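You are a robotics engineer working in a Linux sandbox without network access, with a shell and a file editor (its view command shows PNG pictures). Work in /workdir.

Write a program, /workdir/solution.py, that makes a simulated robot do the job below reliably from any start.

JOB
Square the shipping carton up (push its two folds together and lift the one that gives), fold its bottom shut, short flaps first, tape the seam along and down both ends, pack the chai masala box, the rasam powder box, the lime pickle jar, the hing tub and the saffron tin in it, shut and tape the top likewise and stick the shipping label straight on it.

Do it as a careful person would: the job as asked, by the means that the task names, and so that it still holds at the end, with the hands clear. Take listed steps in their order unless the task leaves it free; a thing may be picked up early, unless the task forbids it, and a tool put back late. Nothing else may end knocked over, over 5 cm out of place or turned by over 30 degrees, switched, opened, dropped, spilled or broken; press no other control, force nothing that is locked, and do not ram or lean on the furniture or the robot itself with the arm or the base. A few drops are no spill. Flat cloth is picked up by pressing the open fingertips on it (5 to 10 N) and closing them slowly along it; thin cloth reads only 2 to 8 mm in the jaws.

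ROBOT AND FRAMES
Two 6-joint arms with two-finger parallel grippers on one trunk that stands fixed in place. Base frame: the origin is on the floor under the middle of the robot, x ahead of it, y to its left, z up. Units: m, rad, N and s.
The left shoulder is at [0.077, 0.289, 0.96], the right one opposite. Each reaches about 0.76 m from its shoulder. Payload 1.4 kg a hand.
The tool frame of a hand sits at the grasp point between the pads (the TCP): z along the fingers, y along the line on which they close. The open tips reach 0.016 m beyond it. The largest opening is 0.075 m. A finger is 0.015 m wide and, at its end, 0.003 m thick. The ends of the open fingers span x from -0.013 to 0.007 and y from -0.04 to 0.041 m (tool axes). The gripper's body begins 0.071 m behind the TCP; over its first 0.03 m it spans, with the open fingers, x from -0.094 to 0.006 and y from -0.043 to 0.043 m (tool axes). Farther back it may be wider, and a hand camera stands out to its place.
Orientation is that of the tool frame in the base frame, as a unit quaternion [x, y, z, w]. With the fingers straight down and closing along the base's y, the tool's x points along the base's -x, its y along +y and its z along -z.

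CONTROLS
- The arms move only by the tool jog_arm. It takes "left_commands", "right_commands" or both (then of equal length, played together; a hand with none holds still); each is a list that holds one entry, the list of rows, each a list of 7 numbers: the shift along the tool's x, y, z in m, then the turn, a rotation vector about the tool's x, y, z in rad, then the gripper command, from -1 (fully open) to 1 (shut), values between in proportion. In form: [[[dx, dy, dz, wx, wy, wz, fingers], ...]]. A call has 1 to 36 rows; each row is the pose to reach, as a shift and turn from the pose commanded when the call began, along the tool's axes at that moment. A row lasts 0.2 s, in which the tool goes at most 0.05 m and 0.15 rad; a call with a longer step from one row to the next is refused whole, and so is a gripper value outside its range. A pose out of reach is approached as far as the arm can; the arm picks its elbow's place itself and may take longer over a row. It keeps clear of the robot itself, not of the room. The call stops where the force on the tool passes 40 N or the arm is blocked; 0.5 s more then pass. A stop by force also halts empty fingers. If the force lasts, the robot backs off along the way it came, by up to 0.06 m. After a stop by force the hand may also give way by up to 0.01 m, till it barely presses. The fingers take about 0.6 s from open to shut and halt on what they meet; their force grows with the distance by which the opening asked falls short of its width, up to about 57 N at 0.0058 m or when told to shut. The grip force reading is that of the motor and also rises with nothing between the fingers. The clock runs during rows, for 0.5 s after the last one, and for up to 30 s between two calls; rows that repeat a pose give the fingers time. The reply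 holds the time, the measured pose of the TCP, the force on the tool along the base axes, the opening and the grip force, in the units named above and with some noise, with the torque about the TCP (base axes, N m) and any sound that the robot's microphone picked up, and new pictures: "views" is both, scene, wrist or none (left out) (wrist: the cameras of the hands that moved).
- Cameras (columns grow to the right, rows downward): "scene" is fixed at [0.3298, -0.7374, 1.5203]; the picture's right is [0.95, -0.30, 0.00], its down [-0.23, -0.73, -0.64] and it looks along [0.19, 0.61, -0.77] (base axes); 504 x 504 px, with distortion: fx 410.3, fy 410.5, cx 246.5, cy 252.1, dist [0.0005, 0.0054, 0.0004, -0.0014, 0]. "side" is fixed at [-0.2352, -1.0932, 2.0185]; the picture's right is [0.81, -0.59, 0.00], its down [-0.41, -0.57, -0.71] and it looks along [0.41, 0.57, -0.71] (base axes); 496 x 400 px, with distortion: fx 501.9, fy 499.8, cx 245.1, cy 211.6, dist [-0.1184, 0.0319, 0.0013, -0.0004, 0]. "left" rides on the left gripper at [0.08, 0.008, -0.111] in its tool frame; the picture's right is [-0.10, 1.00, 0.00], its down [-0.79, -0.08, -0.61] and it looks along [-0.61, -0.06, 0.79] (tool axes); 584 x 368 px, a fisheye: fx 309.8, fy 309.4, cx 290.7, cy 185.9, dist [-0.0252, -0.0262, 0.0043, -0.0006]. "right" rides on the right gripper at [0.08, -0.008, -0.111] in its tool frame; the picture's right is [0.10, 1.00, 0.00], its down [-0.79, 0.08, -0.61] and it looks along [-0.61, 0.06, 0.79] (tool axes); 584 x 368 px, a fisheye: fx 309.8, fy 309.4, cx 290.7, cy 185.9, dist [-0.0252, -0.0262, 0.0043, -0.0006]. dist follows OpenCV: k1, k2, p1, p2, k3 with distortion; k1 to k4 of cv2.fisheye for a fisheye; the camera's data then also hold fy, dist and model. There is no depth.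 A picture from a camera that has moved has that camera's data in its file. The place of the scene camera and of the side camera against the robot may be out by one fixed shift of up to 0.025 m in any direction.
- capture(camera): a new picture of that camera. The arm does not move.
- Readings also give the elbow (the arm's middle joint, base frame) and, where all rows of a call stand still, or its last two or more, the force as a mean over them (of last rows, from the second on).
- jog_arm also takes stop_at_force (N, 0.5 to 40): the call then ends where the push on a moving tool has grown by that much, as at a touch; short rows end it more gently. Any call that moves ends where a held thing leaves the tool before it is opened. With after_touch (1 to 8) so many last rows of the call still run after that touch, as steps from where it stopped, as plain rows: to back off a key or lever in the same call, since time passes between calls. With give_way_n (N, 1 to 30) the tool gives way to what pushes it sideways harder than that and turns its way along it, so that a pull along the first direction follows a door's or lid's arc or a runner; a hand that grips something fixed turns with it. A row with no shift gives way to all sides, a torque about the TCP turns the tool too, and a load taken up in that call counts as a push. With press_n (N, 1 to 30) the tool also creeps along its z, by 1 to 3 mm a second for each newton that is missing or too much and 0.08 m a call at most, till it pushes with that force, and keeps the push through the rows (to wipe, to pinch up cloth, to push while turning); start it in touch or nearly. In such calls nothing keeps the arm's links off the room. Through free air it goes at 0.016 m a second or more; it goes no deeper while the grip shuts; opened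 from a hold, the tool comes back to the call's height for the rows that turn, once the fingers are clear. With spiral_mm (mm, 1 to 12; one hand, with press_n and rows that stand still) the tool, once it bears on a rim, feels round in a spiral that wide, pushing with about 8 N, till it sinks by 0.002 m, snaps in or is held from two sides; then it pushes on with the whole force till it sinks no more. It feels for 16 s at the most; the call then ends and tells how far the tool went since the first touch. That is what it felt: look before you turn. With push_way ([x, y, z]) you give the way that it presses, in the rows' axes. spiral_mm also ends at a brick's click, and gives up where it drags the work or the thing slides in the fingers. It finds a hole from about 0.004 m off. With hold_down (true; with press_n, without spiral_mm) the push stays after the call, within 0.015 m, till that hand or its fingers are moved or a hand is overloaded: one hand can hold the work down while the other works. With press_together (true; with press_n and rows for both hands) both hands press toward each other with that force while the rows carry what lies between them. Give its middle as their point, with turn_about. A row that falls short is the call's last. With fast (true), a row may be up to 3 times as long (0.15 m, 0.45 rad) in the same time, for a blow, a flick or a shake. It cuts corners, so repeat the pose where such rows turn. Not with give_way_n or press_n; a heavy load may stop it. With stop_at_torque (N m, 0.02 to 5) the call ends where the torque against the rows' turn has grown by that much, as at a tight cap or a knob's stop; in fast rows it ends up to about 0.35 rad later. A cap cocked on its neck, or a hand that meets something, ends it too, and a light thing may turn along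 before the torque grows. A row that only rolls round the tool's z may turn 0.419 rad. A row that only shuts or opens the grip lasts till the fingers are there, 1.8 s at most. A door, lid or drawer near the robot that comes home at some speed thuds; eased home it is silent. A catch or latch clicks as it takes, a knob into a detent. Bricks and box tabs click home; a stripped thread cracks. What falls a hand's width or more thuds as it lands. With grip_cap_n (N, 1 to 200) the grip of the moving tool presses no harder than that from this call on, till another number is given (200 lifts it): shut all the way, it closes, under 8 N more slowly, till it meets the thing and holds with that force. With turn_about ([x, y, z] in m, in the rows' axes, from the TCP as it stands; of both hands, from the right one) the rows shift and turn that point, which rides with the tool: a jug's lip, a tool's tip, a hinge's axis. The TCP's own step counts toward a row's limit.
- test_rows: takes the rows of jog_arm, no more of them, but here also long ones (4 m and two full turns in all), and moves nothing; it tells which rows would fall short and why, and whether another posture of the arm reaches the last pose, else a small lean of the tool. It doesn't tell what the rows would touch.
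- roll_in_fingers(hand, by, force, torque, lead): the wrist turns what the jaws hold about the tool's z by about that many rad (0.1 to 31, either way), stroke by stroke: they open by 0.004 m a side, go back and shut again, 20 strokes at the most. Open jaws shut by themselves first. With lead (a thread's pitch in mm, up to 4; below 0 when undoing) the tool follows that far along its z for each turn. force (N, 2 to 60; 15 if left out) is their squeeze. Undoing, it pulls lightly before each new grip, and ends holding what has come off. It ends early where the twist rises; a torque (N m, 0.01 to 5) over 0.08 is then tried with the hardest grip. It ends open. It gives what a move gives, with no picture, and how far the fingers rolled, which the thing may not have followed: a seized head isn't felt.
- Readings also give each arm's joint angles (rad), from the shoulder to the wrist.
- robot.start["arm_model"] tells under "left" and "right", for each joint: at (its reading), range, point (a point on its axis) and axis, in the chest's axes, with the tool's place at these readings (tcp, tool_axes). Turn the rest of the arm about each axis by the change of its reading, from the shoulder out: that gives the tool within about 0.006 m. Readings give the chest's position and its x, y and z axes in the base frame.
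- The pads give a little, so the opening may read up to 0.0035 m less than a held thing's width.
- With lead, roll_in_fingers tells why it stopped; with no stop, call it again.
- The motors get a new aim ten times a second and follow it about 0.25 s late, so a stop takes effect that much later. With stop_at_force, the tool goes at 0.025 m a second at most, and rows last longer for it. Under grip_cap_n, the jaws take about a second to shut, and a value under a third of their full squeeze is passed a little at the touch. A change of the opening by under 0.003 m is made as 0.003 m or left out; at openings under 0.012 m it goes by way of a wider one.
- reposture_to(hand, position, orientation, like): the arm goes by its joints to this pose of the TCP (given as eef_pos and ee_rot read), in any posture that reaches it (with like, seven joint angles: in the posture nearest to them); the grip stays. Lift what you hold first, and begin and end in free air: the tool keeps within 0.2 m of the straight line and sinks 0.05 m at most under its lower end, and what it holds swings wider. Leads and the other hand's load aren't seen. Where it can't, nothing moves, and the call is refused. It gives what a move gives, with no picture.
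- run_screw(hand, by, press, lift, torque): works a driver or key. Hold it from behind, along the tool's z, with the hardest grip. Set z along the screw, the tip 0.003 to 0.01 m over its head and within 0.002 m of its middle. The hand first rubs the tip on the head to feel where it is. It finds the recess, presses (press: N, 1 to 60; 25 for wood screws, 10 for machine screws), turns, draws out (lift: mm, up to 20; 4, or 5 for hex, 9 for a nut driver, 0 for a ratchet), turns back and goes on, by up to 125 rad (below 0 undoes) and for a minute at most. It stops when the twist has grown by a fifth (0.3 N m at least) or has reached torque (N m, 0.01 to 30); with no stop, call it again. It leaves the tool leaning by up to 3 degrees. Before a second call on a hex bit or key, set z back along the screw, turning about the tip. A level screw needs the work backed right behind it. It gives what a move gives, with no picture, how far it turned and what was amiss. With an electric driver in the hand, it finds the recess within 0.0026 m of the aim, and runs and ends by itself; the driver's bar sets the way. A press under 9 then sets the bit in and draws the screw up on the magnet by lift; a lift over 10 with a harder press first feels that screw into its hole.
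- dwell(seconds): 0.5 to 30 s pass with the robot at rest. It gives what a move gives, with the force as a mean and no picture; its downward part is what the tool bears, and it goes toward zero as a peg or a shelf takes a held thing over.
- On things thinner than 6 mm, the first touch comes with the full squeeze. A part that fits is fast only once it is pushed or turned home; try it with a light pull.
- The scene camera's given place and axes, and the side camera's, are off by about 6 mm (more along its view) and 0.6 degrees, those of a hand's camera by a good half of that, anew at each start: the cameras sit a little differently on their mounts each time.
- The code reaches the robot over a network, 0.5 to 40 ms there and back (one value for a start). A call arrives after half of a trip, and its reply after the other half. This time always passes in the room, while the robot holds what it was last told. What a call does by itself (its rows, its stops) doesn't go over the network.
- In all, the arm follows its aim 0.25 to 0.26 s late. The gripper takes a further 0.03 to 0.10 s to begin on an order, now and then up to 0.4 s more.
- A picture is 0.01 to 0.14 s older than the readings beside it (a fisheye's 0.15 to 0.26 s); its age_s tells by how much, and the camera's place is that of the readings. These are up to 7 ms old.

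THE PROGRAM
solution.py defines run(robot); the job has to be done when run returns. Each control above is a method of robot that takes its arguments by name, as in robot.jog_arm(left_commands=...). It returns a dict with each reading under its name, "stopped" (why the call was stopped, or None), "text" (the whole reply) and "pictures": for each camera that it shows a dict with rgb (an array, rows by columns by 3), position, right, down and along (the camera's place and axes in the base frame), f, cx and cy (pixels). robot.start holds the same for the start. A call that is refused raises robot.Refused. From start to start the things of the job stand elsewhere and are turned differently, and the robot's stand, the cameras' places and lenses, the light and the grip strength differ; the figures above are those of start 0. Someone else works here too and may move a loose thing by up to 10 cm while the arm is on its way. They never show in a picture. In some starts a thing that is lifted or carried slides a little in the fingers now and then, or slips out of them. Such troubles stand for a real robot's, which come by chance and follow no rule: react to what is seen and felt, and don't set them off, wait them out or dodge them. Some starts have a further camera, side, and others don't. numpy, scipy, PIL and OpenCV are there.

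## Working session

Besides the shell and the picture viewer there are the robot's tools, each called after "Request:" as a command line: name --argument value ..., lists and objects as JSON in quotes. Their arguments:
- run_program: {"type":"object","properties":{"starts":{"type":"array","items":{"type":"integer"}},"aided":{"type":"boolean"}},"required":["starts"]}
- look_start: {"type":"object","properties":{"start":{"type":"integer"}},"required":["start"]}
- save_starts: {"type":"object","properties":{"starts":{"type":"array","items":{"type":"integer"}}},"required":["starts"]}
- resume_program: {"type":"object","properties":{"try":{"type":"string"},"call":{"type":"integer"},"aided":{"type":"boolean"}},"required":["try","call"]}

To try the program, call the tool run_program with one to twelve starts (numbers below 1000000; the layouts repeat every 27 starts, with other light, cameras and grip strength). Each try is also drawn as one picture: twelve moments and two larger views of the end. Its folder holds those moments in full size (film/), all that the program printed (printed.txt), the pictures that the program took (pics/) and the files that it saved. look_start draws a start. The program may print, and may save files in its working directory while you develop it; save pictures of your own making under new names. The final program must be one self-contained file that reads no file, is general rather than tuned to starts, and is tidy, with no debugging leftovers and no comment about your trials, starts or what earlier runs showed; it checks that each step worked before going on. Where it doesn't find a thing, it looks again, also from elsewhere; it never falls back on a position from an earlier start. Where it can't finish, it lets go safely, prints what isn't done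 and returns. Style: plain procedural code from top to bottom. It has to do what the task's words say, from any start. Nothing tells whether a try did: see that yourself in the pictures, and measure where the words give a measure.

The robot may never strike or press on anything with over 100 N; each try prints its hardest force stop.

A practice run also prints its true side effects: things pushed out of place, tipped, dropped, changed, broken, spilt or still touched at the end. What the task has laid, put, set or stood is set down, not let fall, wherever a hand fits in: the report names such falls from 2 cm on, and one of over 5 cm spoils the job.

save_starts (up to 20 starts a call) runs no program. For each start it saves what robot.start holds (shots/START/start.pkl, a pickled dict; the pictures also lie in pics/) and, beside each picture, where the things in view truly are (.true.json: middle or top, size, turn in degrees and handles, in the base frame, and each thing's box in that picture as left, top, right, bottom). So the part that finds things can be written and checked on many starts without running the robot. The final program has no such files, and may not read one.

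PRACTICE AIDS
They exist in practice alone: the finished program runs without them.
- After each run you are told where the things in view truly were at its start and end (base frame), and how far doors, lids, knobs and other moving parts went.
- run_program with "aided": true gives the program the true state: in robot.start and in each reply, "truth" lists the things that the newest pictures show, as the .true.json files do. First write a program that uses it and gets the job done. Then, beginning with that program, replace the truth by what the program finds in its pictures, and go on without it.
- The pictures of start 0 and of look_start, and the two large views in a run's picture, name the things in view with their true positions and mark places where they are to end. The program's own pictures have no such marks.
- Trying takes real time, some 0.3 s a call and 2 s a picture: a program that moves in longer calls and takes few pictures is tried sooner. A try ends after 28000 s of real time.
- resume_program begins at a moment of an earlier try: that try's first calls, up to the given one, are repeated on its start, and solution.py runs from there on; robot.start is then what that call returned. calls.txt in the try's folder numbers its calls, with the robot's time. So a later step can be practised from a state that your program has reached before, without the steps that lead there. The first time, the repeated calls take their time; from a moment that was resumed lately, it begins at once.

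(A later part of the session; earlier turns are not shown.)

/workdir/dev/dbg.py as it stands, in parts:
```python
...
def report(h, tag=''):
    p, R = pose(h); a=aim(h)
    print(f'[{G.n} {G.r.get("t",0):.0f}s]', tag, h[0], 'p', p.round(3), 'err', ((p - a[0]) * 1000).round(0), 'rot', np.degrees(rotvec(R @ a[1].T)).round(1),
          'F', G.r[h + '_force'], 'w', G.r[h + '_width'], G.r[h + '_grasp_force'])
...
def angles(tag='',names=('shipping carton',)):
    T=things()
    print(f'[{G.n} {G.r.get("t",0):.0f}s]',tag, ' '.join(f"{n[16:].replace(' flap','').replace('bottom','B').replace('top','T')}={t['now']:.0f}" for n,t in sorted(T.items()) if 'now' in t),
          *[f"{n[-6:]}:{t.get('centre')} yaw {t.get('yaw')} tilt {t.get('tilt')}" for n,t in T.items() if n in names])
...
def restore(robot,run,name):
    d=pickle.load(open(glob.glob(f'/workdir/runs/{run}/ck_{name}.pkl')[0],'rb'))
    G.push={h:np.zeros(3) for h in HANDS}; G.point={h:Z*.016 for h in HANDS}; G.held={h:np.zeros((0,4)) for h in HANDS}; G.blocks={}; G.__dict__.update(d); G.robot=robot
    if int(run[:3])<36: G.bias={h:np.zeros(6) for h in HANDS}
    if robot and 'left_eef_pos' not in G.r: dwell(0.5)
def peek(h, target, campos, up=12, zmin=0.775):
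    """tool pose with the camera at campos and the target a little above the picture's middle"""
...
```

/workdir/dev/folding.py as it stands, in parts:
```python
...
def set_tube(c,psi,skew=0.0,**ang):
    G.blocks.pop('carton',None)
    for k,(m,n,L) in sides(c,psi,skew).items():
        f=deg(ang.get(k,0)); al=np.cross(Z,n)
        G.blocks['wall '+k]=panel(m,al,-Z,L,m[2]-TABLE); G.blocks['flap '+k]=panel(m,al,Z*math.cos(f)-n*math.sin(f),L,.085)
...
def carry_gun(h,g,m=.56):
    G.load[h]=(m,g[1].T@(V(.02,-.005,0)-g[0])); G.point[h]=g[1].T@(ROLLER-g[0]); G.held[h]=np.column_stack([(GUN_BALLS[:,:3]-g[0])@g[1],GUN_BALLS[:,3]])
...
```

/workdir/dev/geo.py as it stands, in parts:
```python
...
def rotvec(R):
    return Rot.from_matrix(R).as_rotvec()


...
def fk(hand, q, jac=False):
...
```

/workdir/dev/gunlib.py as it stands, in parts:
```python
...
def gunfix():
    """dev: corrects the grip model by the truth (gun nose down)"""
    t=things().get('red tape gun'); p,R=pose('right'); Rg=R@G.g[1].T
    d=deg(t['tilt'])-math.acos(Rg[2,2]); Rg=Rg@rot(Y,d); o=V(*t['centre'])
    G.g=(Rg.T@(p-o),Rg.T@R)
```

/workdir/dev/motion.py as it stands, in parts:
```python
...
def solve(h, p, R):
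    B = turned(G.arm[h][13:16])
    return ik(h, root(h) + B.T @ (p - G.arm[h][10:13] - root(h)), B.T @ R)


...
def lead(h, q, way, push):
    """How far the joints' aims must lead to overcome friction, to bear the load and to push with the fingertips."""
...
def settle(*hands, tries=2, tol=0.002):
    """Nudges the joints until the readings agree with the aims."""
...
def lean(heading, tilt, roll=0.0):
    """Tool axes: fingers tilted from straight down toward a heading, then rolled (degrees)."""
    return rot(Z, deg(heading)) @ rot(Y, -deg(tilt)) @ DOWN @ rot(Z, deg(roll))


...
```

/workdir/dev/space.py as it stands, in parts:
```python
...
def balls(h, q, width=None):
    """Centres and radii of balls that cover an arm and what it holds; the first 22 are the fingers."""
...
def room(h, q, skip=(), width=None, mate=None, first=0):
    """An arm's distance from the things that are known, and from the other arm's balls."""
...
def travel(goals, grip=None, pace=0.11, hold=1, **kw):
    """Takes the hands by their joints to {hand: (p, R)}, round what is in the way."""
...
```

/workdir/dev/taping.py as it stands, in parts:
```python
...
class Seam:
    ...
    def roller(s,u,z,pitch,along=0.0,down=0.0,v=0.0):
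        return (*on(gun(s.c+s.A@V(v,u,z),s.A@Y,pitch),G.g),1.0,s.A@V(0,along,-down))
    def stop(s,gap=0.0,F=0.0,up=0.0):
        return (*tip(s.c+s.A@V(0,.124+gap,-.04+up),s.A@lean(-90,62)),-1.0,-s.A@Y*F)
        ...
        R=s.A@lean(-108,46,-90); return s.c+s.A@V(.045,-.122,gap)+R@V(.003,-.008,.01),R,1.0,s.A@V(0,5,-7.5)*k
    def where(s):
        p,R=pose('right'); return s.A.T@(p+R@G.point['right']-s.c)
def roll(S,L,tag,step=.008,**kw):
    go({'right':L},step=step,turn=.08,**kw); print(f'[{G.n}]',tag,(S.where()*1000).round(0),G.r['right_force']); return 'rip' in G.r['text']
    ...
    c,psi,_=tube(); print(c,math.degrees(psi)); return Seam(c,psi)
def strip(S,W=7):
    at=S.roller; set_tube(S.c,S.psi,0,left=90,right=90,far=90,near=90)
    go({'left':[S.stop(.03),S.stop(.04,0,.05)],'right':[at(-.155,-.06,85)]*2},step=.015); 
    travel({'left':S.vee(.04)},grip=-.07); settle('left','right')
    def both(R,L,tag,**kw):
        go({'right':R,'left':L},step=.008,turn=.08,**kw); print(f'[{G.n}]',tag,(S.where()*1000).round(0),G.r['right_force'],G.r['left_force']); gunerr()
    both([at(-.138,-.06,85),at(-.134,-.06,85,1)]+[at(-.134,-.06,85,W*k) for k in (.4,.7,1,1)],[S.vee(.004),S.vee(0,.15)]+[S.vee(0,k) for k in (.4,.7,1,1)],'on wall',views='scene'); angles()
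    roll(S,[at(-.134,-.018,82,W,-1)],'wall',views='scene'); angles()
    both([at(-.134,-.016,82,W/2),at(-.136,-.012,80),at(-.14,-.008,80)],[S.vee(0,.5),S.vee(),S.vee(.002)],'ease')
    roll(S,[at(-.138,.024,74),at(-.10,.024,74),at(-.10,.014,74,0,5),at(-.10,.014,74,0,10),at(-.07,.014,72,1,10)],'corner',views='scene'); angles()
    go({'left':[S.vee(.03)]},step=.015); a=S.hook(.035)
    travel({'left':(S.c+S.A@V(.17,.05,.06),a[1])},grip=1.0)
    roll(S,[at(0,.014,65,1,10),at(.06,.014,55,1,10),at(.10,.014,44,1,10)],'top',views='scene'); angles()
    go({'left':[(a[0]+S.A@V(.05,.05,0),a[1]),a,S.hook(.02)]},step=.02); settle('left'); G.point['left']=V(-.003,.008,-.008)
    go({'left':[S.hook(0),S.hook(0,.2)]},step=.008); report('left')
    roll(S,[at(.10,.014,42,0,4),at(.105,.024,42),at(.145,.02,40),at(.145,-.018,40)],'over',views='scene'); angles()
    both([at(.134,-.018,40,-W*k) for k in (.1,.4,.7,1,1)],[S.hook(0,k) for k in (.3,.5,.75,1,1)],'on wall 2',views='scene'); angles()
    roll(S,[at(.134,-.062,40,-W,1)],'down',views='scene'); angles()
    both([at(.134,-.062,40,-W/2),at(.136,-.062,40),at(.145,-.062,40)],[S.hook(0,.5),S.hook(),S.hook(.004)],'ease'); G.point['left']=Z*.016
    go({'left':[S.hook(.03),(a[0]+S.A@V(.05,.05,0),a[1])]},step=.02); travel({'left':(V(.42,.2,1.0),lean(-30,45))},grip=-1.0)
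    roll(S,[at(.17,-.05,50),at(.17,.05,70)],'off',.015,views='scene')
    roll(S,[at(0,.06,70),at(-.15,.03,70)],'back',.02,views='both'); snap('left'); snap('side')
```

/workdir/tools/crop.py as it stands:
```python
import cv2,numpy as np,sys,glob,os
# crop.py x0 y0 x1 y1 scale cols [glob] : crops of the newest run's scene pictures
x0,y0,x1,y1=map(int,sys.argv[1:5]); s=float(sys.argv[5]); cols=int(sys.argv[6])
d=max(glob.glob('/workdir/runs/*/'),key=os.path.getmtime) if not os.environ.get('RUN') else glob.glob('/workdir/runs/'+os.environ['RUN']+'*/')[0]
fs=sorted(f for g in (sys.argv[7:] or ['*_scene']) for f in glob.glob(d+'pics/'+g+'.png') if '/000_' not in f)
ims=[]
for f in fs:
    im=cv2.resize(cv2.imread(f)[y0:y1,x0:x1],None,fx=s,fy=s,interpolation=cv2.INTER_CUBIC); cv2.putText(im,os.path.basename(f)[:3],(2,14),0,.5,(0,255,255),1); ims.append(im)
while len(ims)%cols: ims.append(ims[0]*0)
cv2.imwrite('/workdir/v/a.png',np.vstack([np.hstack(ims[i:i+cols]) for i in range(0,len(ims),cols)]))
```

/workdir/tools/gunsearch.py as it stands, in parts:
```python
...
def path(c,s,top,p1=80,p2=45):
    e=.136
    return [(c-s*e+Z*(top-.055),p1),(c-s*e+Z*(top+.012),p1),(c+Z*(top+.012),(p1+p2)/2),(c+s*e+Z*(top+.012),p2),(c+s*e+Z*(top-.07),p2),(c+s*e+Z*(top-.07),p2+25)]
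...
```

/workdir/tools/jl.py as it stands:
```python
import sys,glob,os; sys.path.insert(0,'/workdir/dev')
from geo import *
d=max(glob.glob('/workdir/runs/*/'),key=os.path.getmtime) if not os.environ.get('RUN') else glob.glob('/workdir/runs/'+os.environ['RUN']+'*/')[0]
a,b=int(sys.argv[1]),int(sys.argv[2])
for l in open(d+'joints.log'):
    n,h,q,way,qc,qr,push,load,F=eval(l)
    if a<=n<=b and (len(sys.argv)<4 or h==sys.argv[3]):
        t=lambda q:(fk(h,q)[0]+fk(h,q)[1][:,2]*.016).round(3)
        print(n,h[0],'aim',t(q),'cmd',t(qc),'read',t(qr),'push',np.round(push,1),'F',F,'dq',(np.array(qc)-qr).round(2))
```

```bash
cd /workdir; python3 tools/crop.py 80 90 400 380 1.0 5; head -12 runs/059*/printed.txt | cut -c1-180
```

```text
[140] on wall [  -2. -127.  -57.] [8.7, -3.9, -3.7] [-6.3, 3.7, 5.7]
   gun  true-model (gun axes) mm [-0.  5.  1.] tilt 90 89.9 yaw -33.0 -34.5 pitch 86 handle [94. 21.  1.]
[140 330s]  back B=90 back wall=90 front B=90 left B=90 left T=-0 left wall=90 right B=90 carton:[0.385, -0.176, 0.876] yaw -33.0 tilt 90
   note 141 ['heard: rip']
[141] wall [  -4. -126.  -11.] [7.1, -3.4, -6.2]
[141 332s]  back B=90 back wall=90 front B=90 front T=1 left B=90 left T=-0 left wall=90 right B=90 carton:[0.385, -0.176, 0.877] yaw -33.0 tilt 90
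[142] ease [  -1. -138.   -0.] [-7.4, 0.9, -8.1] [1.7, -1.4, -1.3]
   gun  true-model (gun axes) mm [-0. -1. -0.] tilt 91 90.9 yaw -28.0 -27.0 pitch 80 handle [93. 19.  1.]
   note 143 ['heard: rip, rip']
[143] corner [-10. -62.  11.] [5.0, -1.4, 6.6]
[143 338s]  back B=90 back wall=90 front B=90 left B=90 left T=-0 left wall=90 right B=90 carton:[0.385, -0.176, 0.876] yaw -33.0 tilt 90
   note 146 ['heard: rip, rip, rip, rip, rip']
```

View /workdir/v/a.png

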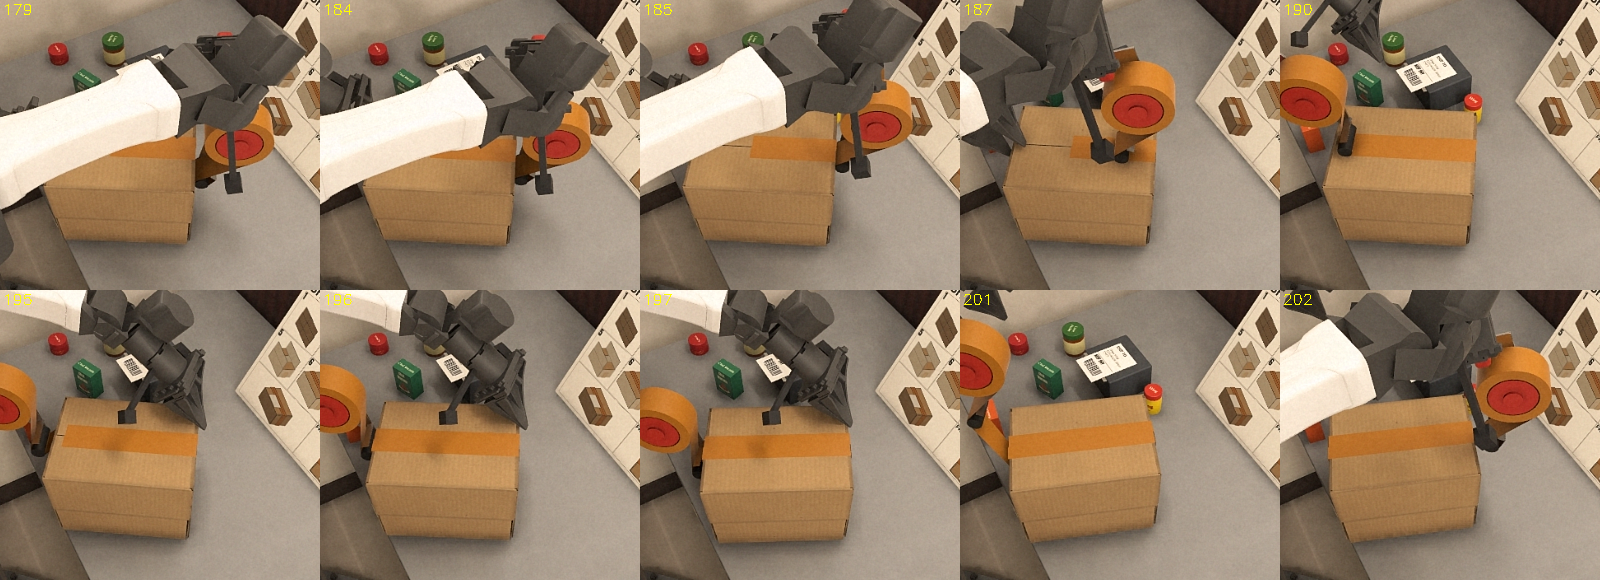

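```bash
cd /workdir
python3 tools/jl.py 147 155 left; python3 - <<'E'
import glob,re,sys
sys.path.insert(0,'/workdir/dev')
from geo import *
# all calls: joint error and tcp error; mark the ones that were blocked
rows=[]
for d in sorted(glob.glob('/workdir/runs/0*/')):
    try: L=[eval(l) for l in open(d+'joints.log')]
    except Exception: continue
    for e in L:
        if len(e)<9: continue
        n,h,q,way,qc,qr,push,load,F=e
        dq=np.array(qc)-qr; a,b=fk(h,qc),fk(h,qr)
        rows.append((np.linalg.norm(a[0]-b[0]),np.linalg.norm(rotvec(a[1].T@b[1])),d[-11:-8],n,h[0],dq.round(2),np.round(push,0),F))
for r in sorted(rows,key=lambda r:-r[0])[:22]: print(round(r[0],3),round(r[1],2),*r[2:])
E
grep -l "was blocked" runs/*/printed.txt | while read f; do echo $f $(grep -A1 "was blocked" $f | grep -o "row [0-9]* ([a-z]*\|^\[[0-9]*" | tr '\n' ' '); done
```

```text
147 l aim [ 0.576 -0.149  0.934] cmd [ 0.571 -0.146  0.894] read [ 0.574 -0.136  0.914] push [0. 0. 0.] F [-1.7, 0.8, 4.5] dq [ 0.01  0.13 -0.18  0.08 -0.01  0.01]
148 l aim [ 0.576 -0.149  0.934] cmd [ 0.537 -0.137  0.821] read [ 0.578 -0.143  0.917] push [0. 0. 0.] F [7.8, -4.0, 1.8] dq [ 0.03  0.23 -0.22  0.26 -0.   -0.02]
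149 l aim [ 0.582 -0.146  0.921] cmd [ 0.586 -0.137  0.948] read [ 0.58  -0.14   0.922] push [0. 0. 0.] F [9.4, -4.1, -0.2] dq [-0.01 -0.02 -0.04  0.02 -0.   -0.01]
150 l aim [ 0.579 -0.151  0.915] cmd [ 0.565 -0.141  0.878] read [ 0.575 -0.149  0.915] push [-0.8  0.5 -1.5] F [3.4, -2.6, 5.4] dq [ 0.    0.07 -0.05  0.08  0.01 -0.02]
152 l aim [ 0.579 -0.151  0.915] cmd [ 0.526 -0.116  0.818] read [ 0.578 -0.15   0.916] push [-4.2  2.6 -7.5] F [4.1, -4.5, 2.8] dq [ 0.01  0.11 -0.02  0.26  0.01 -0.05]
154 l aim [ 0.579 -0.151  0.919] cmd [ 0.576 -0.144  0.901] read [ 0.58  -0.145  0.907] push [0. 0. 0.] F [-2.7, 1.7, 0.2] dq [-0.    0.04 -0.07  0.06 -0.02  0.01]
155 l aim [ 0.564 -0.082  0.95 ] cmd [ 0.562 -0.076  0.967] read [ 0.565 -0.08   0.971] push [0. 0. 0.] F [6.3, -4.3, 2.3] dq [-0.01 -0.    0.01  0.01 -0.02 -0.02]
0.338 1.29 058 156 l [-0.29 -1.28  1.72 -0.36  0.07 -1.48] [0. 0. 0.] [-0.3, 0.4, -1.1]
0.144 0.43 045 85 l [-0.01  0.09  0.1   0.23  0.01  0.01] [ 0.  0. -9.] [-0.2, 0.5, 0.3]
0.139 0.45 058 152 l [ 0.02  0.14 -0.04  0.35 -0.01 -0.06] [ -6.   3. -11.] [1.2, -0.3, 0.4]
0.134 0.44 041 78 r [ 0.03  0.04  0.1   0.28 -0.04  0.04] [ 0.  0. -6.] [0.1, 0.1, 0.7]
0.125 0.41 049 93 l [-0.    0.11  0.09  0.21  0.13 -0.03] [  0.   0. -18.] [0.5, -0.5, 2.9]
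0.122 0.39 048 83 l [ 0.    0.11  0.1   0.17  0.15 -0.03] [  0.   0. -18.] [-0.2, 0.8, 18.6]
0.122 0.32 043 85 l [ 0.    0.11  0.13  0.08  0.14 -0.04] [  0.   0. -18.] [-2.7, 3.8, 18.8]
0.116 0.39 052 123 l [ 0.01  0.12  0.03  0.23  0.12 -0.02] [  0.   0. -12.] [-0.8, -0.2, 2.8]
0.112 0.35 059 152 l [ 0.01  0.11 -0.02  0.26  0.01 -0.05] [-4.  3. -8.] [4.1, -4.5, 2.8]
0.103 0.32 044 82 l [ 0.02  0.1   0.1   0.11  0.11 -0.01] [  0.   0. -18.] [4.1, 4.0, 24.2]
0.101 0.26 059 148 l [ 0.03  0.23 -0.22  0.26 -0.   -0.02] [0. 0. 0.] [7.8, -4.0, 1.8]
0.098 0.26 048 79 r [-0.02  0.09  0.11 -0.02  0.2  -0.04] [  0.   0. -15.] [1.2, 3.7, 26.4]
0.095 0.31 056 147 l [0.05 0.14 0.   0.11 0.15 0.04] [  0.   0. -12.] [-2.4, 5.4, 17.7]
0.095 0.41 045 83 l [-0.01  0.07  0.06  0.21 -0.03  0.11] [ 0.  0. -6.] [-5.1, 3.0, 11.0]
0.092 0.16 045 72 r [ 0.06  0.06  0.22 -0.23  0.1   0.1 ] [ 0.  0. -5.] [-3.5, 5.0, 26.5]
0.091 0.21 049 89 r [-0.02  0.1   0.1  -0.05  0.17 -0.03] [  0.   0. -16.] [0.8, 3.8, 27.3]
0.09 0.28 047 83 l [-0.01  0.09  0.08  0.03  0.21 -0.01] [  0.   0. -18.] [-4.4, 0.9, 19.3]
0.088 0.3 041 77 r [ 0.03 -0.02  0.09  0.2  -0.04  0.04] [-2. -0. -4.] [10.9, -1.2, 6.6]
0.086 0.3 057 148 l [ 0.    0.13 -0.02  0.17  0.14 -0.04] [ -3.   2. -14.] [3.8, -2.4, 18.1]
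0.085 0.27 050 98 l [-0.    0.09  0.05  0.11  0.1  -0.01] [  0.   0. -12.] [1.9, -1.8, 16.4]
0.085 0.36 053 135 r [ 0.02  0.1  -0.05 -0.01 -0.21  0.33] [ 0.  0. -4.] [1.1, -7.8, 8.4]
0.084 0.28 057 143 l [ 0.    0.12 -0.01  0.15  0.15 -0.05] [  0.   0. -14.] [0.5, -0.3, 17.5]
runs/005_start0/printed.txt row 13 (left row 13 (left
runs/006_start0/printed.txt row 3 (left [5
runs/041_start5/printed.txt row 7 (right [78
runs/042_start5/printed.txt row 4 (left [73
runs/045_start5/printed.txt row 4 (left [85
runs/049_start5/printed.txt row 7 (left [93
runs/052_start5/printed.txt row 7 (left [123
runs/058_start5/printed.txt row 6 (left [152
runs/059_start5/printed.txt row 3 (left [150 row 6 (left [152
```

```bash
cd /workdir; python3 - <<'E'
s=open('dev/taping.py').read()
s=s[:s.index('def strip(S')]
s=s.replace('''    def where(s):''','''    def pad(s,gap=0.0,N=0.0,H=0.0):
        R=s.A@lean(-145,42,-90); return s.c+s.A@V(.05,.0,.002+gap)-R@V(0,-.0375,.016),R,-1.0,s.A@V(0,H,-N)
    def where(s):''')
s+='''def strip(S,W=6,N=11):
    at=S.roller; set_tube(S.c,S.psi,0,left=90,right=90,far=90,near=90)
    go({'left':[S.stop(.03),S.stop(.04,0,.05)],'right':[at(-.155,-.06,85)]*2},step=.015); 
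    travel({'left':S.pad(.03)},grip=-1.0); settle('left','right'); G.point['left']=V(0,-.0375,.016)
    go({'left':[S.pad(.002),S.pad(0,N/2),S.pad(0,N),S.pad(0,N)]},step=.01); report('left')
    def both(R,L,tag,**kw):
        go({'right':R,'left':L},step=.008,turn=.08,**kw); print(f'[{G.n}]',tag,(S.where()*1000).round(0),G.r['right_force']); report('left')
    both([at(-.138,-.06,85),at(-.134,-.06,85,1)]+[at(-.134,-.06,85,W*k) for k in (.4,.7,1,1)],[S.pad(0,N)]*2+[S.pad(0,N,-W*k/2) for k in (.4,.7,1,1)],'on wall',views='scene'); angles()
    roll(S,[at(-.134,-.018,82,W,-1)],'wall',views='scene'); angles()
    both([at(-.134,-.016,82,W/2),at(-.136,-.012,80),at(-.14,-.008,80)],[S.pad(0,N,-W/4),S.pad(0,N)],'ease')
    roll(S,[at(-.138,.024,74),at(-.09,.024,74),at(-.09,.014,74,0,4),at(-.09,.014,74,0,8),at(-.07,.014,72,1,8),at(0,.014,65,1,8)],'corner',views='scene'); angles()
    for i,F in enumerate((1,2,3,4)):
        roll(S,[at(i*.025,.014,65-i*5,0,F),at((i+1)*.025,.014,60-i*5,0,F)],f'F{F}',views='scene')
    roll(S,[at(.10,.014,44,0,8),at(.10,.014,42,0,4),at(.105,.024,42),at(.148,.02,40),at(.148,-.018,40)],'over',views='scene'); angles()
    both([at(.134,-.018,40,-W*k) for k in (.1,.4,.7,1,1)],[S.pad(0,N,W*k/2) for k in (.1,.4,.7,1,1)],'on wall 2',views='scene'); angles()
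    roll(S,[at(.134,-.062,40,-W,1)],'down',views='scene'); angles()
    both([at(.134,-.062,40,-W/2),at(.136,-.062,40),at(.145,-.062,40)],[S.pad(0,N,W/4),S.pad(0,N)],'ease')
    roll(S,[at(.17,-.05,50),at(.17,.06,70)],'off',.015,views='scene')
    go({'left':[S.pad(0,N/2),S.pad(),S.pad(.04)]},step=.02); G.point['left']=Z*.016; travel({'left':(V(.42,.2,1.0),lean(-30,45))},grip=-1.0)
    roll(S,[at(0,.06,70),at(-.15,.03,70)],'back',.02,views='scene')
'''
open('dev/taping.py','w').write(s)
import sys; sys.path.insert(0,'/workdir/dev')
from taping import *
restore(None,'058_start5','turned'); gunfix(); S=Seam(*G.box); set_tube(S.c,S.psi,0,left=90,right=90,far=90,near=90); carry_gun('right',G.g,.36); G.point['left']=V(0,-.0375,.016)
B=[balls('right',solve('right',*S.roller(*e)[:2])[0]) for e in ((-.134,-.06,85),(-.1,.014,74),(-.05,.014,70),(0,.014,65),(.05,.014,55),(.1,.014,44),(.134,-.06,40))]
mate=(np.vstack([b[0] for b in B]),np.concatenate([b[1] for b in B]))
for e in (S.pad(0,11,3),S.pad(.03)):
    q,m=solve('left',*e[:2]); l=lead('left',q,np.zeros(6),S.pad(0,11,3)[3]); print(m,q,l,room('left',q,width=.075,first=1),room('left',q,G.blocks.keys()-{'table'},.075,mate))
    print([(S.A.T@(e[0]+e[1]@V(0,y,.016)-S.c)).round(3) for y in (-.0375,.0375)])
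E
```

```text
0.7451563638725691 [0.4421 0.8059 1.1447 0.7898 0.9381 0.6277] [ 0.0035  0.0647  0.0497  0.118   0.138  -0.0471] -0.0003580334873935992 0.017133600568062055
[array([0.05 , 0.   , 0.002]), array([ 0.096,  0.032, -0.048])]
0.6348594910096396 [0.442  0.7937 1.0468 0.9001 0.938  0.6275] [ 0.0035  0.0636  0.0489  0.118   0.138  -0.0471] 0.0126195565969907 0.021392055937463825
[array([0.05 , 0.   , 0.032]), array([ 0.096,  0.032, -0.018])]
```

Request:
resume_program --try "058_start5" --call 135 --aided true

```text
start 5: the program ran to its end; ended at 372 s after 21 calls; force stops 0; side effects: order gun is still touched; picture: runs/060_start5/film.png
truly, at the start (base frame, m): shipping carton middle [0.478, -0.105, 0.742], turned -90.0 degrees; chai masala box middle [0.479, 0.19, 0.777], turned -68.0 degrees; shipping carton inside top [0.433, -0.105, 0.828], turned -90.0 degrees; rasam powder box middle [0.333, 0.112, 0.777], turned 81.0 degrees; lime pickle jar middle [0.588, 0.282, 0.775], turned -138.0 degrees; hing tub middle [0.658, 0.027, 0.771], turned -71.0 degrees; saffron tin middle [0.469, 0.352, 0.758], turned 96.0 degrees; shipping label middle [0.603, 0.14, 0.815], turned -90.0 degrees; shipping carton left bottom flap middle [0.388, -0.07, 0.749], turned to 0.0 degrees (shut 90.0, open 0.0); shipping carton front bottom flap middle [0.384, -0.105, 0.742], turned to 0.0 degrees (shut 90.0, open 0.0); shipping carton left wall middle [0.478, -0.07, 0.749], turned to 2.0 degrees (shut 90.0, open 0.0); shipping carton back bottom flap middle [0.384, -0.275, 0.752], turned to 0.0 degrees (shut 90.0, open 0.0); shipping carton right bottom flap middle [0.388, -0.31, 0.745], turned to -0.0 degrees (shut 90.0, open 0.0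); shipping carton back wall middle [0.478, -0.275, 0.752], turned to 178.0 degrees (shut 90.0, open 0.0); label feeder middle [0.629, 0.14, 0.777], turned -90.0 degrees; shipping carton left top flap middle [0.568, -0.07, 0.749], turned to 0.0 degrees (shut 90.0, open 0.0)
truly, at the end (base frame, m): shipping carton middle [0.384, -0.178, 0.876], turned -31.0 degrees; chai masala box middle [0.479, 0.19, 0.777], turned -68.0 degrees; shipping carton inside top [0.429, -0.103, 0.921], turned -31.0 degrees; rasam powder box middle [0.322, 0.137, 0.777], turned 82.0 degrees; lime pickle jar middle [0.588, 0.282, 0.775], turned -138.0 degrees; hing tub middle [0.658, 0.027, 0.771], turned -71.0 degrees; saffron tin middle [0.469, 0.352, 0.758], turned 96.0 degrees; shipping label middle [0.603, 0.14, 0.815], turned -90.0 degrees; red tape gun middle [0.552, -0.184, 1.112], turned -31.0 degrees; shipping carton right bottom flap middle [0.497, -0.143, 0.923], turned to 89.9 degrees (shut 90.0, open 0.0); shipping carton front bottom flap middle [0.406, -0.141, 0.927], turned to 90.1 degrees (shut 90.0, open 0.0); shipping carton back bottom flap middle [0.452, -0.066, 0.927], turned to 90.2 degrees (shut 90.0, open 0.0); shipping carton back wall middle [0.474, -0.029, 0.876], turned to 90.5 degrees (shut 90.0, open 0.0); shipping carton right wall middle [0.534, -0.166, 0.876], turned to 89.5 degrees (shut 90.0, open 0.0); shipping carton left bottom flap middle [0.361, -0.063, 0.923], turned to 89.9 degrees (shut 90.0, open 0.0); shipping carton left wall middle [0.324, -0.041, 0.876], turned to 89.5 degrees (shut 90.0, open 0.0)
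truly, parts that move: shipping carton left bottom flap turns from 90 (shut) to 0 (open) degrees: 0 at the start, 0 to 89.9 on the way, 89.9 at the end; shipping carton front bottom flap turns from 90 (shut) to 0 (open) degrees: 0 at the start, 0 to 90.2 on the way, 90.1 at the end; shipping carton left wall turns from 90 (shut) to 0 (open) degrees: 2 at the start, 2 to 89.5 on the way, 89.5 at the end; shipping carton back bottom flap turns from 90 (shut) to 0 (open) degrees: 0 at the start, 0 to 90.2 on the way, 90.2 at the end; shipping carton right bottom flap turns from 90 (shut) to 0 (open) degrees: -0 at the start, -0 to 89.9 on the way, 89.9 at the end; shipping carton back wall turns from 90 (shut) to 0 (open) degrees: 178 at the start, 90.5 to 178 on the way, 90.5 at the end; shipping carton left top flap turns from 90 (shut) to 0 (open) degrees: 0 at the start, 0 to 0 on the way, -0 at the end; shipping carton right wall turns from 90 (shut) to 0 (open) degrees: 89.5 at the start, 89.5 to 89.5 on the way, 89.5 at the end
[140 332s]  l p [ 0.45  -0.017  0.912] err [-9.  2. -4.] rot [-0.8  1.6 -0.4] F [2.2, -0.7, 15.0] w 0.0751 0.7
[141] on wall [   1. -125.  -54.] [11.5, -3.2, -1.8]
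[141 334s]  l p [ 0.45  -0.017  0.912] err [-9.  2. -4.] rot [-0.8  1.6 -0.3] F [-1.8, 2.6, 12.9] w 0.0751 0.6
[141 334s]  back B=90 back T=-2 back wall=90 front B=90 left B=90 left wall=90 right B=90 carton:[0.383, -0.177, 0.876] yaw -31.0 tilt 90
   note 142 ['heard: rip']
[142] wall [  -1. -124.  -10.] [4.8, -4.4, -8.4]
[142 336s]  back B=90 back T=-2 back wall=90 front B=90 left B=90 left wall=90 right B=90 carton:[0.383, -0.177, 0.876] yaw -31.0 tilt 90
[143] ease [  -1. -135.   -2.] [-6.7, 1.0, -9.4]
[143 337s]  l p [ 0.449 -0.017  0.912] err [-9.  3. -4.] rot [-0.8  1.6 -0.4] F [0.2, 0.7, 13.6] w 0.0751 0.6
   note 144 ['heard: rip, rip, rip']
[144] corner [-9.  8. 11.] [4.2, 0.7, 4.9]
[144 344s]  back B=90 back T=-2 back wall=90 front B=90 left B=90 left wall=90 right B=90 carton:[0.383, -0.177, 0.876] yaw -31.0 tilt 90
[145] F1 [-0. 32. 16.] [3.5, 1.7, -0.9]
[146] F2 [-1. 56. 15.] [3.0, 2.4, 0.2]
[147] F3 [-3. 75. 15.] [0.8, -1.2, 0.3]
[148] F4 [-1. 99. 15.] [1.3, -0.4, 1.3]
   note 149 ['heard: snap, rip']
[149] over [  4. 144. -10.] [1.0, -0.7, -0.7]
[149 355s]  back B=90 back T=-2 back wall=90 front B=90 left B=90 left wall=90 right B=90 carton:[0.383, -0.177, 0.876] yaw -31.0 tilt 90
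[150] on wall 2 [  8. 134. -10.] [-7.9, 7.4, -2.1]
[150 357s]  l p [ 0.448 -0.017  0.911] err [-11.   3.  -5.] rot [-0.7  1.8 -0.6] F [2.6, -1.7, 11.4] w 0.0751 0.5
[150 357s]  back B=90 back T=-2 back wall=90 front B=90 left B=90 left wall=90 right B=90 carton:[0.383, -0.177, 0.876] yaw -31.0 tilt 90
[151] down [  9. 134. -56.] [-8.6, 3.5, -1.1]
[151 359s]  back B=90 back T=-2 back wall=90 front B=90 left B=90 left wall=90 right B=90 carton:[0.384, -0.178, 0.876] yaw -31.0 tilt 90
[152] ease [  6. 137. -54.] [2.0, -4.5, -5.8]
[152 360s]  l p [ 0.45  -0.017  0.911] err [-9.  3. -4.] rot [-0.9  1.6 -0.3] F [-1.7, 0.2, 12.4] w 0.0751 0.0
[153] off [ -2. 168.  70.] [-2.7, -3.1, -7.9]
   note 156 ['heard: snap']
[156] back [  -7. -146.   37.] [-5.4, -0.4, -10.3]
== ckpt taped call 156
```

```bash
cd /workdir; python3 tools/crop.py 80 90 400 380 1.0 5; head -22 runs/060*/printed.txt | cut -c1-180
```

```text
[140 332s]  l p [ 0.45  -0.017  0.912] err [-9.  2. -4.] rot [-0.8  1.6 -0.4] F [2.2, -0.7, 15.0] w 0.0751 0.7
[141] on wall [   1. -125.  -54.] [11.5, -3.2, -1.8]
[141 334s]  l p [ 0.45  -0.017  0.912] err [-9.  2. -4.] rot [-0.8  1.6 -0.3] F [-1.8, 2.6, 12.9] w 0.0751 0.6
[141 334s]  back B=90 back T=-2 back wall=90 front B=90 left B=90 left wall=90 right B=90 carton:[0.383, -0.177, 0.876] yaw -31.0 tilt 90
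   note 142 ['heard: rip']
[142] wall [  -1. -124.  -10.] [4.8, -4.4, -8.4]
[142 336s]  back B=90 back T=-2 back wall=90 front B=90 left B=90 left wall=90 right B=90 carton:[0.383, -0.177, 0.876] yaw -31.0 tilt 90
[143] ease [  -1. -135.   -2.] [-6.7, 1.0, -9.4]
[143 337s]  l p [ 0.449 -0.017  0.912] err [-9.  3. -4.] rot [-0.8  1.6 -0.4] F [0.2, 0.7, 13.6] w 0.0751 0.6
   note 144 ['heard: rip, rip, rip']
[144] corner [-9.  8. 11.] [4.2, 0.7, 4.9]
[144 344s]  back B=90 back T=-2 back wall=90 front B=90 left B=90 left wall=90 right B=90 carton:[0.383, -0.177, 0.876] yaw -31.0 tilt 90
[145] F1 [-0. 32. 16.] [3.5, 1.7, -0.9]
[146] F2 [-1. 56. 15.] [3.0, 2.4, 0.2]
[147] F3 [-3. 75. 15.] [0.8, -1.2, 0.3]
[148] F4 [-1. 99. 15.] [1.3, -0.4, 1.3]
   note 149 ['heard: snap, rip']
[149] over [  4. 144. -10.] [1.0, -0.7, -0.7]
[149 355s]  back B=90 back T=-2 back wall=90 front B=90 left B=90 left wall=90 right B=90 carton:[0.383, -0.177, 0.876] yaw -31.0 tilt 90
[150] on wall 2 [  8. 134. -10.] [-7.9, 7.4, -2.1]
[150 357s]  l p [ 0.448 -0.017  0.911] err [-11.   3.  -5.] rot [-0.7  1.8 -0.6] F [2.6, -1.7, 11.4] w 0.0751 0.5
[150 357s]  back B=90 back T=-2 back wall=90 front B=90 left B=90 left wall=90 right B=90 carton:[0.383, -0.177, 0.876] yaw -31.0 tilt 90
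```

View /workdir/v/a.png

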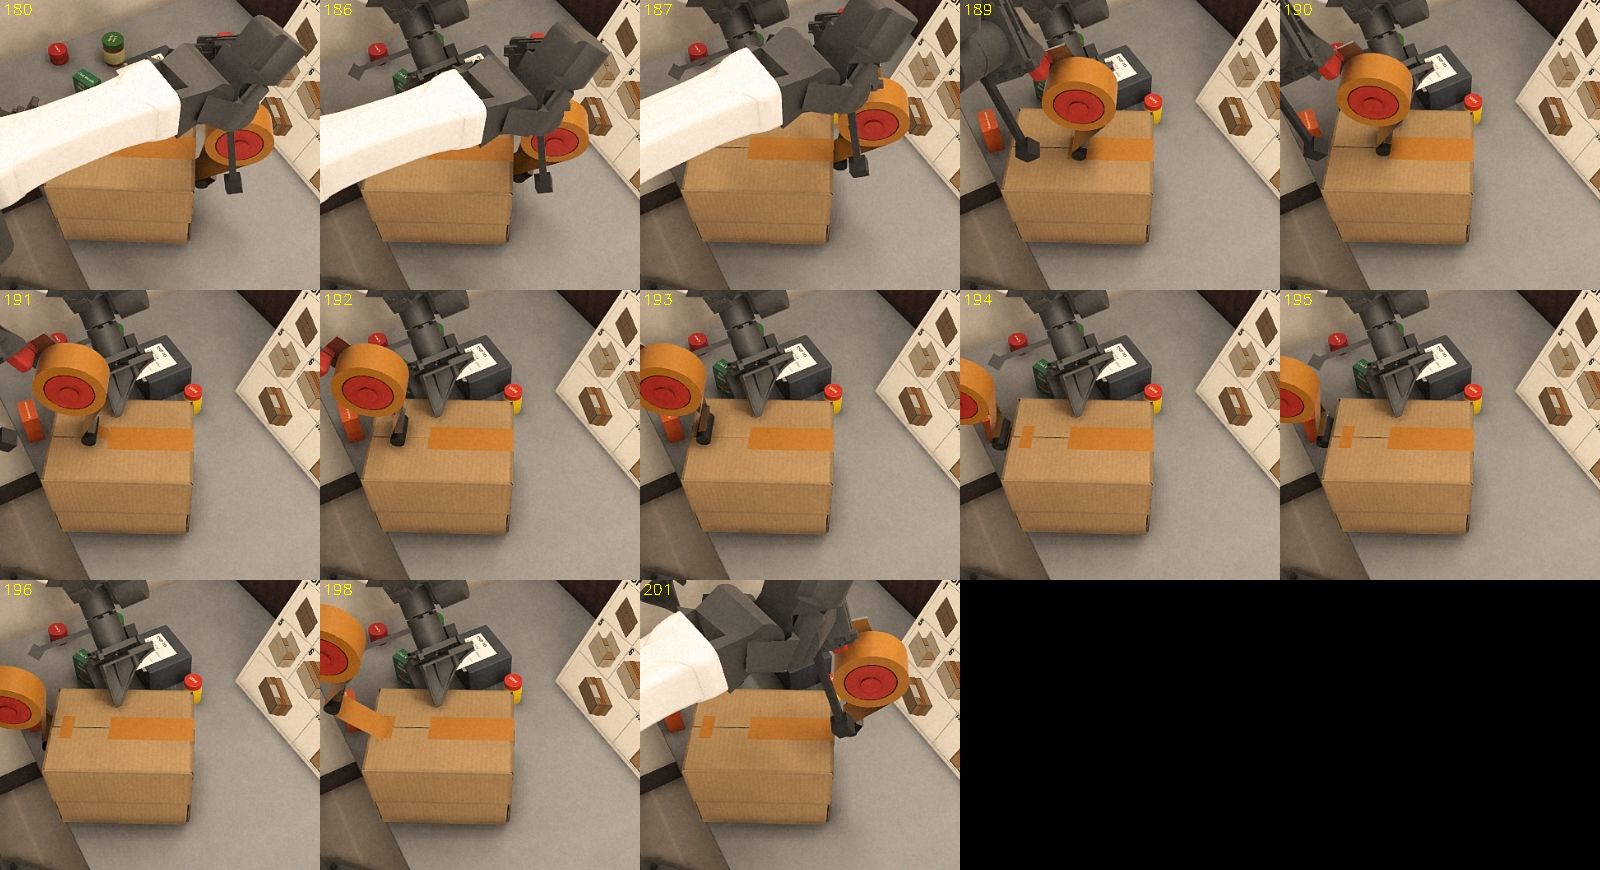

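```bash
cd /workdir
python3 - <<'E'
s=open('dev/taping.py').read()
s=s.replace("W=6,N=11","W=10,N=12").replace("W*k/2","W*k*.35").replace("W/4","W*.17")
a=s.index("    roll(S,[at(-.138,.024,74)"); b=s.index("    both([at(.134,-.018,40")
s=s[:a]+'''    roll(S,[at(-.138,.024,74),at(-.095,.024,74),at(-.095,.014,74,0,5),at(-.095,.014,74,0,10),at(-.07,.014,72,1,10),at(0,.014,65,1,10)],'corner',views='scene'); angles()
    roll(S,[at(.05,.014,55,1,10),at(.10,.014,44,1,10)],'top',views='scene')
    roll(S,[at(.10,.014,42,0,4),at(.105,.024,42),at(.148,.02,40),at(.148,-.022,40)],'over',views='scene'); angles()
'''+s[b:].replace("at(.134,-.018,40","at(.134,-.022,40")
s=s.replace("roll(S,[at(.17,-.05,50),at(.17,.06,70)],'off',.015,views='scene')","roll(S,[at(.17,-.05,50),at(.17,.09,70)],'off',.015,views='scene')")
s+='''    p=peek('left',S.c+S.A@V(0,.12,-.03),S.c+S.A@V(.03,.3,.12),zmin=.85)
    if p: travel({'left':p},views='wrist')
'''
open('dev/taping.py','w').write(s)
E
```

```text
(no output)
```

Request:
resume_program --try "058_start5" --call 135 --aided true

```text
start 5: the program ran to its end; ended at 373 s after 19 calls; force stops 0; side effects: order gun is still touched; picture: runs/061_start5/film.png
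truly, at the start (base frame, m): shipping carton middle [0.478, -0.105, 0.742], turned -90.0 degrees; chai masala box middle [0.479, 0.19, 0.777], turned -68.0 degrees; shipping carton inside top [0.433, -0.105, 0.828], turned -90.0 degrees; rasam powder box middle [0.333, 0.112, 0.777], turned 81.0 degrees; lime pickle jar middle [0.588, 0.282, 0.775], turned -138.0 degrees; hing tub middle [0.658, 0.027, 0.771], turned -71.0 degrees; saffron tin middle [0.469, 0.352, 0.758], turned 96.0 degrees; shipping label middle [0.603, 0.14, 0.815], turned -90.0 degrees; shipping carton left bottom flap middle [0.388, -0.07, 0.749], turned to 0.0 degrees (shut 90.0, open 0.0); shipping carton front bottom flap middle [0.384, -0.105, 0.742], turned to 0.0 degrees (shut 90.0, open 0.0); shipping carton left wall middle [0.478, -0.07, 0.749], turned to 2.0 degrees (shut 90.0, open 0.0); shipping carton back bottom flap middle [0.384, -0.275, 0.752], turned to 0.0 degrees (shut 90.0, open 0.0); shipping carton right bottom flap middle [0.388, -0.31, 0.745], turned to -0.0 degrees (shut 90.0, open 0.0); shipping carton back wall middle [0.478, -0.275, 0.752], turned to 178.0 degrees (shut 90.0, open 0.0); label feeder middle [0.629, 0.14, 0.777], turned -90.0 degrees; shipping carton left top flap middle [0.568, -0.07, 0.749], turned to 0.0 degrees (shut 90.0, open 0.0)
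truly, at the end (base frame, m): shipping carton middle [0.389, -0.182, 0.876], turned -30.0 degrees; chai masala box middle [0.479, 0.19, 0.777], turned -68.0 degrees; shipping carton inside top [0.432, -0.107, 0.921], turned -30.0 degrees; rasam powder box middle [0.322, 0.137, 0.777], turned 82.0 degrees; lime pickle jar middle [0.588, 0.282, 0.775], turned -138.0 degrees; hing tub middle [0.658, 0.027, 0.771], turned -71.0 degrees; saffron tin middle [0.469, 0.352, 0.758], turned 96.0 degrees; shipping label middle [0.603, 0.14, 0.815], turned -90.0 degrees; red tape gun middle [0.552, -0.182, 1.116], turned -30.0 degrees; shipping carton left wall middle [0.327, -0.047, 0.876], turned to 89.5 degrees (shut 90.0, open 0.0); shipping carton left bottom flap middle [0.364, -0.068, 0.923], turned to 90.0 degrees (shut 90.0, open 0.0); shipping carton left top flap middle [0.327, -0.047, 0.787], turned to -0.0 degrees (shut 90.0, open 0.0); shipping carton back bottom flap middle [0.455, -0.069, 0.927], turned to 90.2 degrees (shut 90.0, open 0.0); shipping carton front bottom flap middle [0.411, -0.145, 0.927], turned to 90.1 degrees (shut 90.0, open 0.0); shipping carton back wall middle [0.476, -0.032, 0.876], turned to 90.5 degrees (shut 90.0, open 0.0); shipping carton right bottom flap middle [0.501, -0.146, 0.923], turned to 90.0 degrees (shut 90.0, open 0.0)
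truly, parts that move: shipping carton left bottom flap turns from 90 (shut) to 0 (open) degrees: 0 at the start, 0 to 90 on the way, 90 at the end; shipping carton front bottom flap turns from 90 (shut) to 0 (open) degrees: 0 at the start, 0 to 90.2 on the way, 90.1 at the end; shipping carton left wall turns from 90 (shut) to 0 (open) degrees: 2 at the start, 2 to 89.5 on the way, 89.5 at the end; shipping carton back bottom flap turns from 90 (shut) to 0 (open) degrees: 0 at the start, 0 to 90.2 on the way, 90.2 at the end; shipping carton right bottom flap turns from 90 (shut) to 0 (open) degrees: -0 at the start, -0 to 90 on the way, 90 at the end; shipping carton back wall turns from 90 (shut) to 0 (open) degrees: 178 at the start, 90.5 to 178 on the way, 90.5 at the end; shipping carton left top flap turns from 90 (shut) to 0 (open) degrees: 0 at the start, 0 to 0 on the way, -0 at the end; shipping carton right wall turns from 90 (shut) to 0 (open) degrees: 89.5 at the start, 89.5 to 89.5 on the way, 89.5 at the end
[140 332s]  l p [ 0.449 -0.017  0.911] err [-10.   3.  -4.] rot [-0.8  1.5 -0.3] F [4.2, -0.8, 16.1] w 0.0751 0.4
[141] on wall [   0. -117.  -57.] [13.4, -5.5, -0.8]
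[141 334s]  l p [ 0.451 -0.017  0.911] err [-8.  3. -4.] rot [-0.9  1.3 -0.3] F [-6.6, 3.5, 14.0] w 0.0751 0.2
[141 334s]  back B=90 back T=-3 back wall=90 front B=90 left B=90 left wall=90 right B=90 carton:[0.383, -0.178, 0.876] yaw -31.0 tilt 90
   note 142 ['heard: rip']
[142] wall [  -8. -111.  -17.] [8.5, -5.4, -7.9]
[142 336s]  back B=90 back T=-3 back wall=90 front B=90 left B=90 left wall=90 right B=90 carton:[0.377, -0.176, 0.876] yaw -33.0 tilt 90
[143] ease [  -0. -136.    1.] [-6.4, 1.2, -9.2]
[143 338s]  l p [ 0.447 -0.016  0.911] err [-11.   3.  -4.] rot [-0.8  1.6 -1.1] F [-2.6, 1.8, 13.8] w 0.0751 0.5
   note 144 ['heard: rip, rip, rip']
[144] corner [-10.   5.  11.] [4.1, 0.4, 6.2]
[144 345s]  back B=90 back T=-2 back wall=90 front B=90 left B=90 left wall=90 right B=90 carton:[0.377, -0.176, 0.876] yaw -33.0 tilt 90
   note 145 ['heard: rip, rip, rip']
[145] top [-4. 98. 12.] [1.6, -0.9, 4.9]
[146] over [  5. 145. -13.] [0.1, 0.2, -1.4]
[146 353s]  back B=90 back T=-2 back wall=90 front B=90 left B=90 left wall=90 right B=90 carton:[0.377, -0.176, 0.876] yaw -33.0 tilt 90
[147] on wall 2 [  5. 127. -12.] [-8.8, 8.5, -2.5]
[147 355s]  l p [ 0.45 -0.02  0.91] err [-9. -0. -6.] rot [-1.3  1.8 -0.4] F [-2.1, -1.5, 11.3] w 0.0751 0.2
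[147 355s]  back B=90 back T=-1 back wall=90 front B=90 left B=90 left wall=90 right B=90 carton:[0.388, -0.182, 0.876] yaw -30.0 tilt 90
[148] down [  4. 126. -52.] [-11.6, 4.7, -0.9]
[148 357s]  back B=90 back T=-0 back wall=90 front B=90 left B=90 left wall=90 right B=90 carton:[0.389, -0.182, 0.876] yaw -30.0 tilt 90
[149] ease [  5. 138. -53.] [1.7, -4.6, -4.7]
[149 359s]  l p [ 0.452 -0.019  0.91 ] err [-7.  0. -5.] rot [-1.5  1.8  0.1] F [-3.3, 0.0, 11.9] w 0.0751 0.5
   note 150 ['heard: snap']
[150] off [ -1. 167. 100.] [-2.2, -2.6, -9.9]
[153] back [  -6. -145.   38.] [-7.0, 1.0, -11.4]
== ckpt taped call 154
```

```bash
cd /workdir; python3 tools/crop.py 80 60 400 350 1.0 4 '*_scene' '*_left' | head -3; head -12 runs/061*/printed.txt | cut -c1-180
```

```text
[140 332s]  l p [ 0.449 -0.017  0.911] err [-10.   3.  -4.] rot [-0.8  1.5 -0.3] F [4.2, -0.8, 16.1] w 0.0751 0.4
[141] on wall [   0. -117.  -57.] [13.4, -5.5, -0.8]
[141 334s]  l p [ 0.451 -0.017  0.911] err [-8.  3. -4.] rot [-0.9  1.3 -0.3] F [-6.6, 3.5, 14.0] w 0.0751 0.2
[141 334s]  back B=90 back T=-3 back wall=90 front B=90 left B=90 left wall=90 right B=90 carton:[0.383, -0.178, 0.876] yaw -31.0 tilt 90
   note 142 ['heard: rip']
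[142] wall [  -8. -111.  -17.] [8.5, -5.4, -7.9]
[142 336s]  back B=90 back T=-3 back wall=90 front B=90 left B=90 left wall=90 right B=90 carton:[0.377, -0.176, 0.876] yaw -33.0 tilt 90
[143] ease [  -0. -136.    1.] [-6.4, 1.2, -9.2]
[143 338s]  l p [ 0.447 -0.016  0.911] err [-11.   3.  -4.] rot [-0.8  1.6 -1.1] F [-2.6, 1.8, 13.8] w 0.0751 0.5
   note 144 ['heard: rip, rip, rip']
[144] corner [-10.   5.  11.] [4.1, 0.4, 6.2]
[144 345s]  back B=90 back T=-2 back wall=90 front B=90 left B=90 left wall=90 right B=90 carton:[0.377, -0.176, 0.876] yaw -33.0 tilt 90
```

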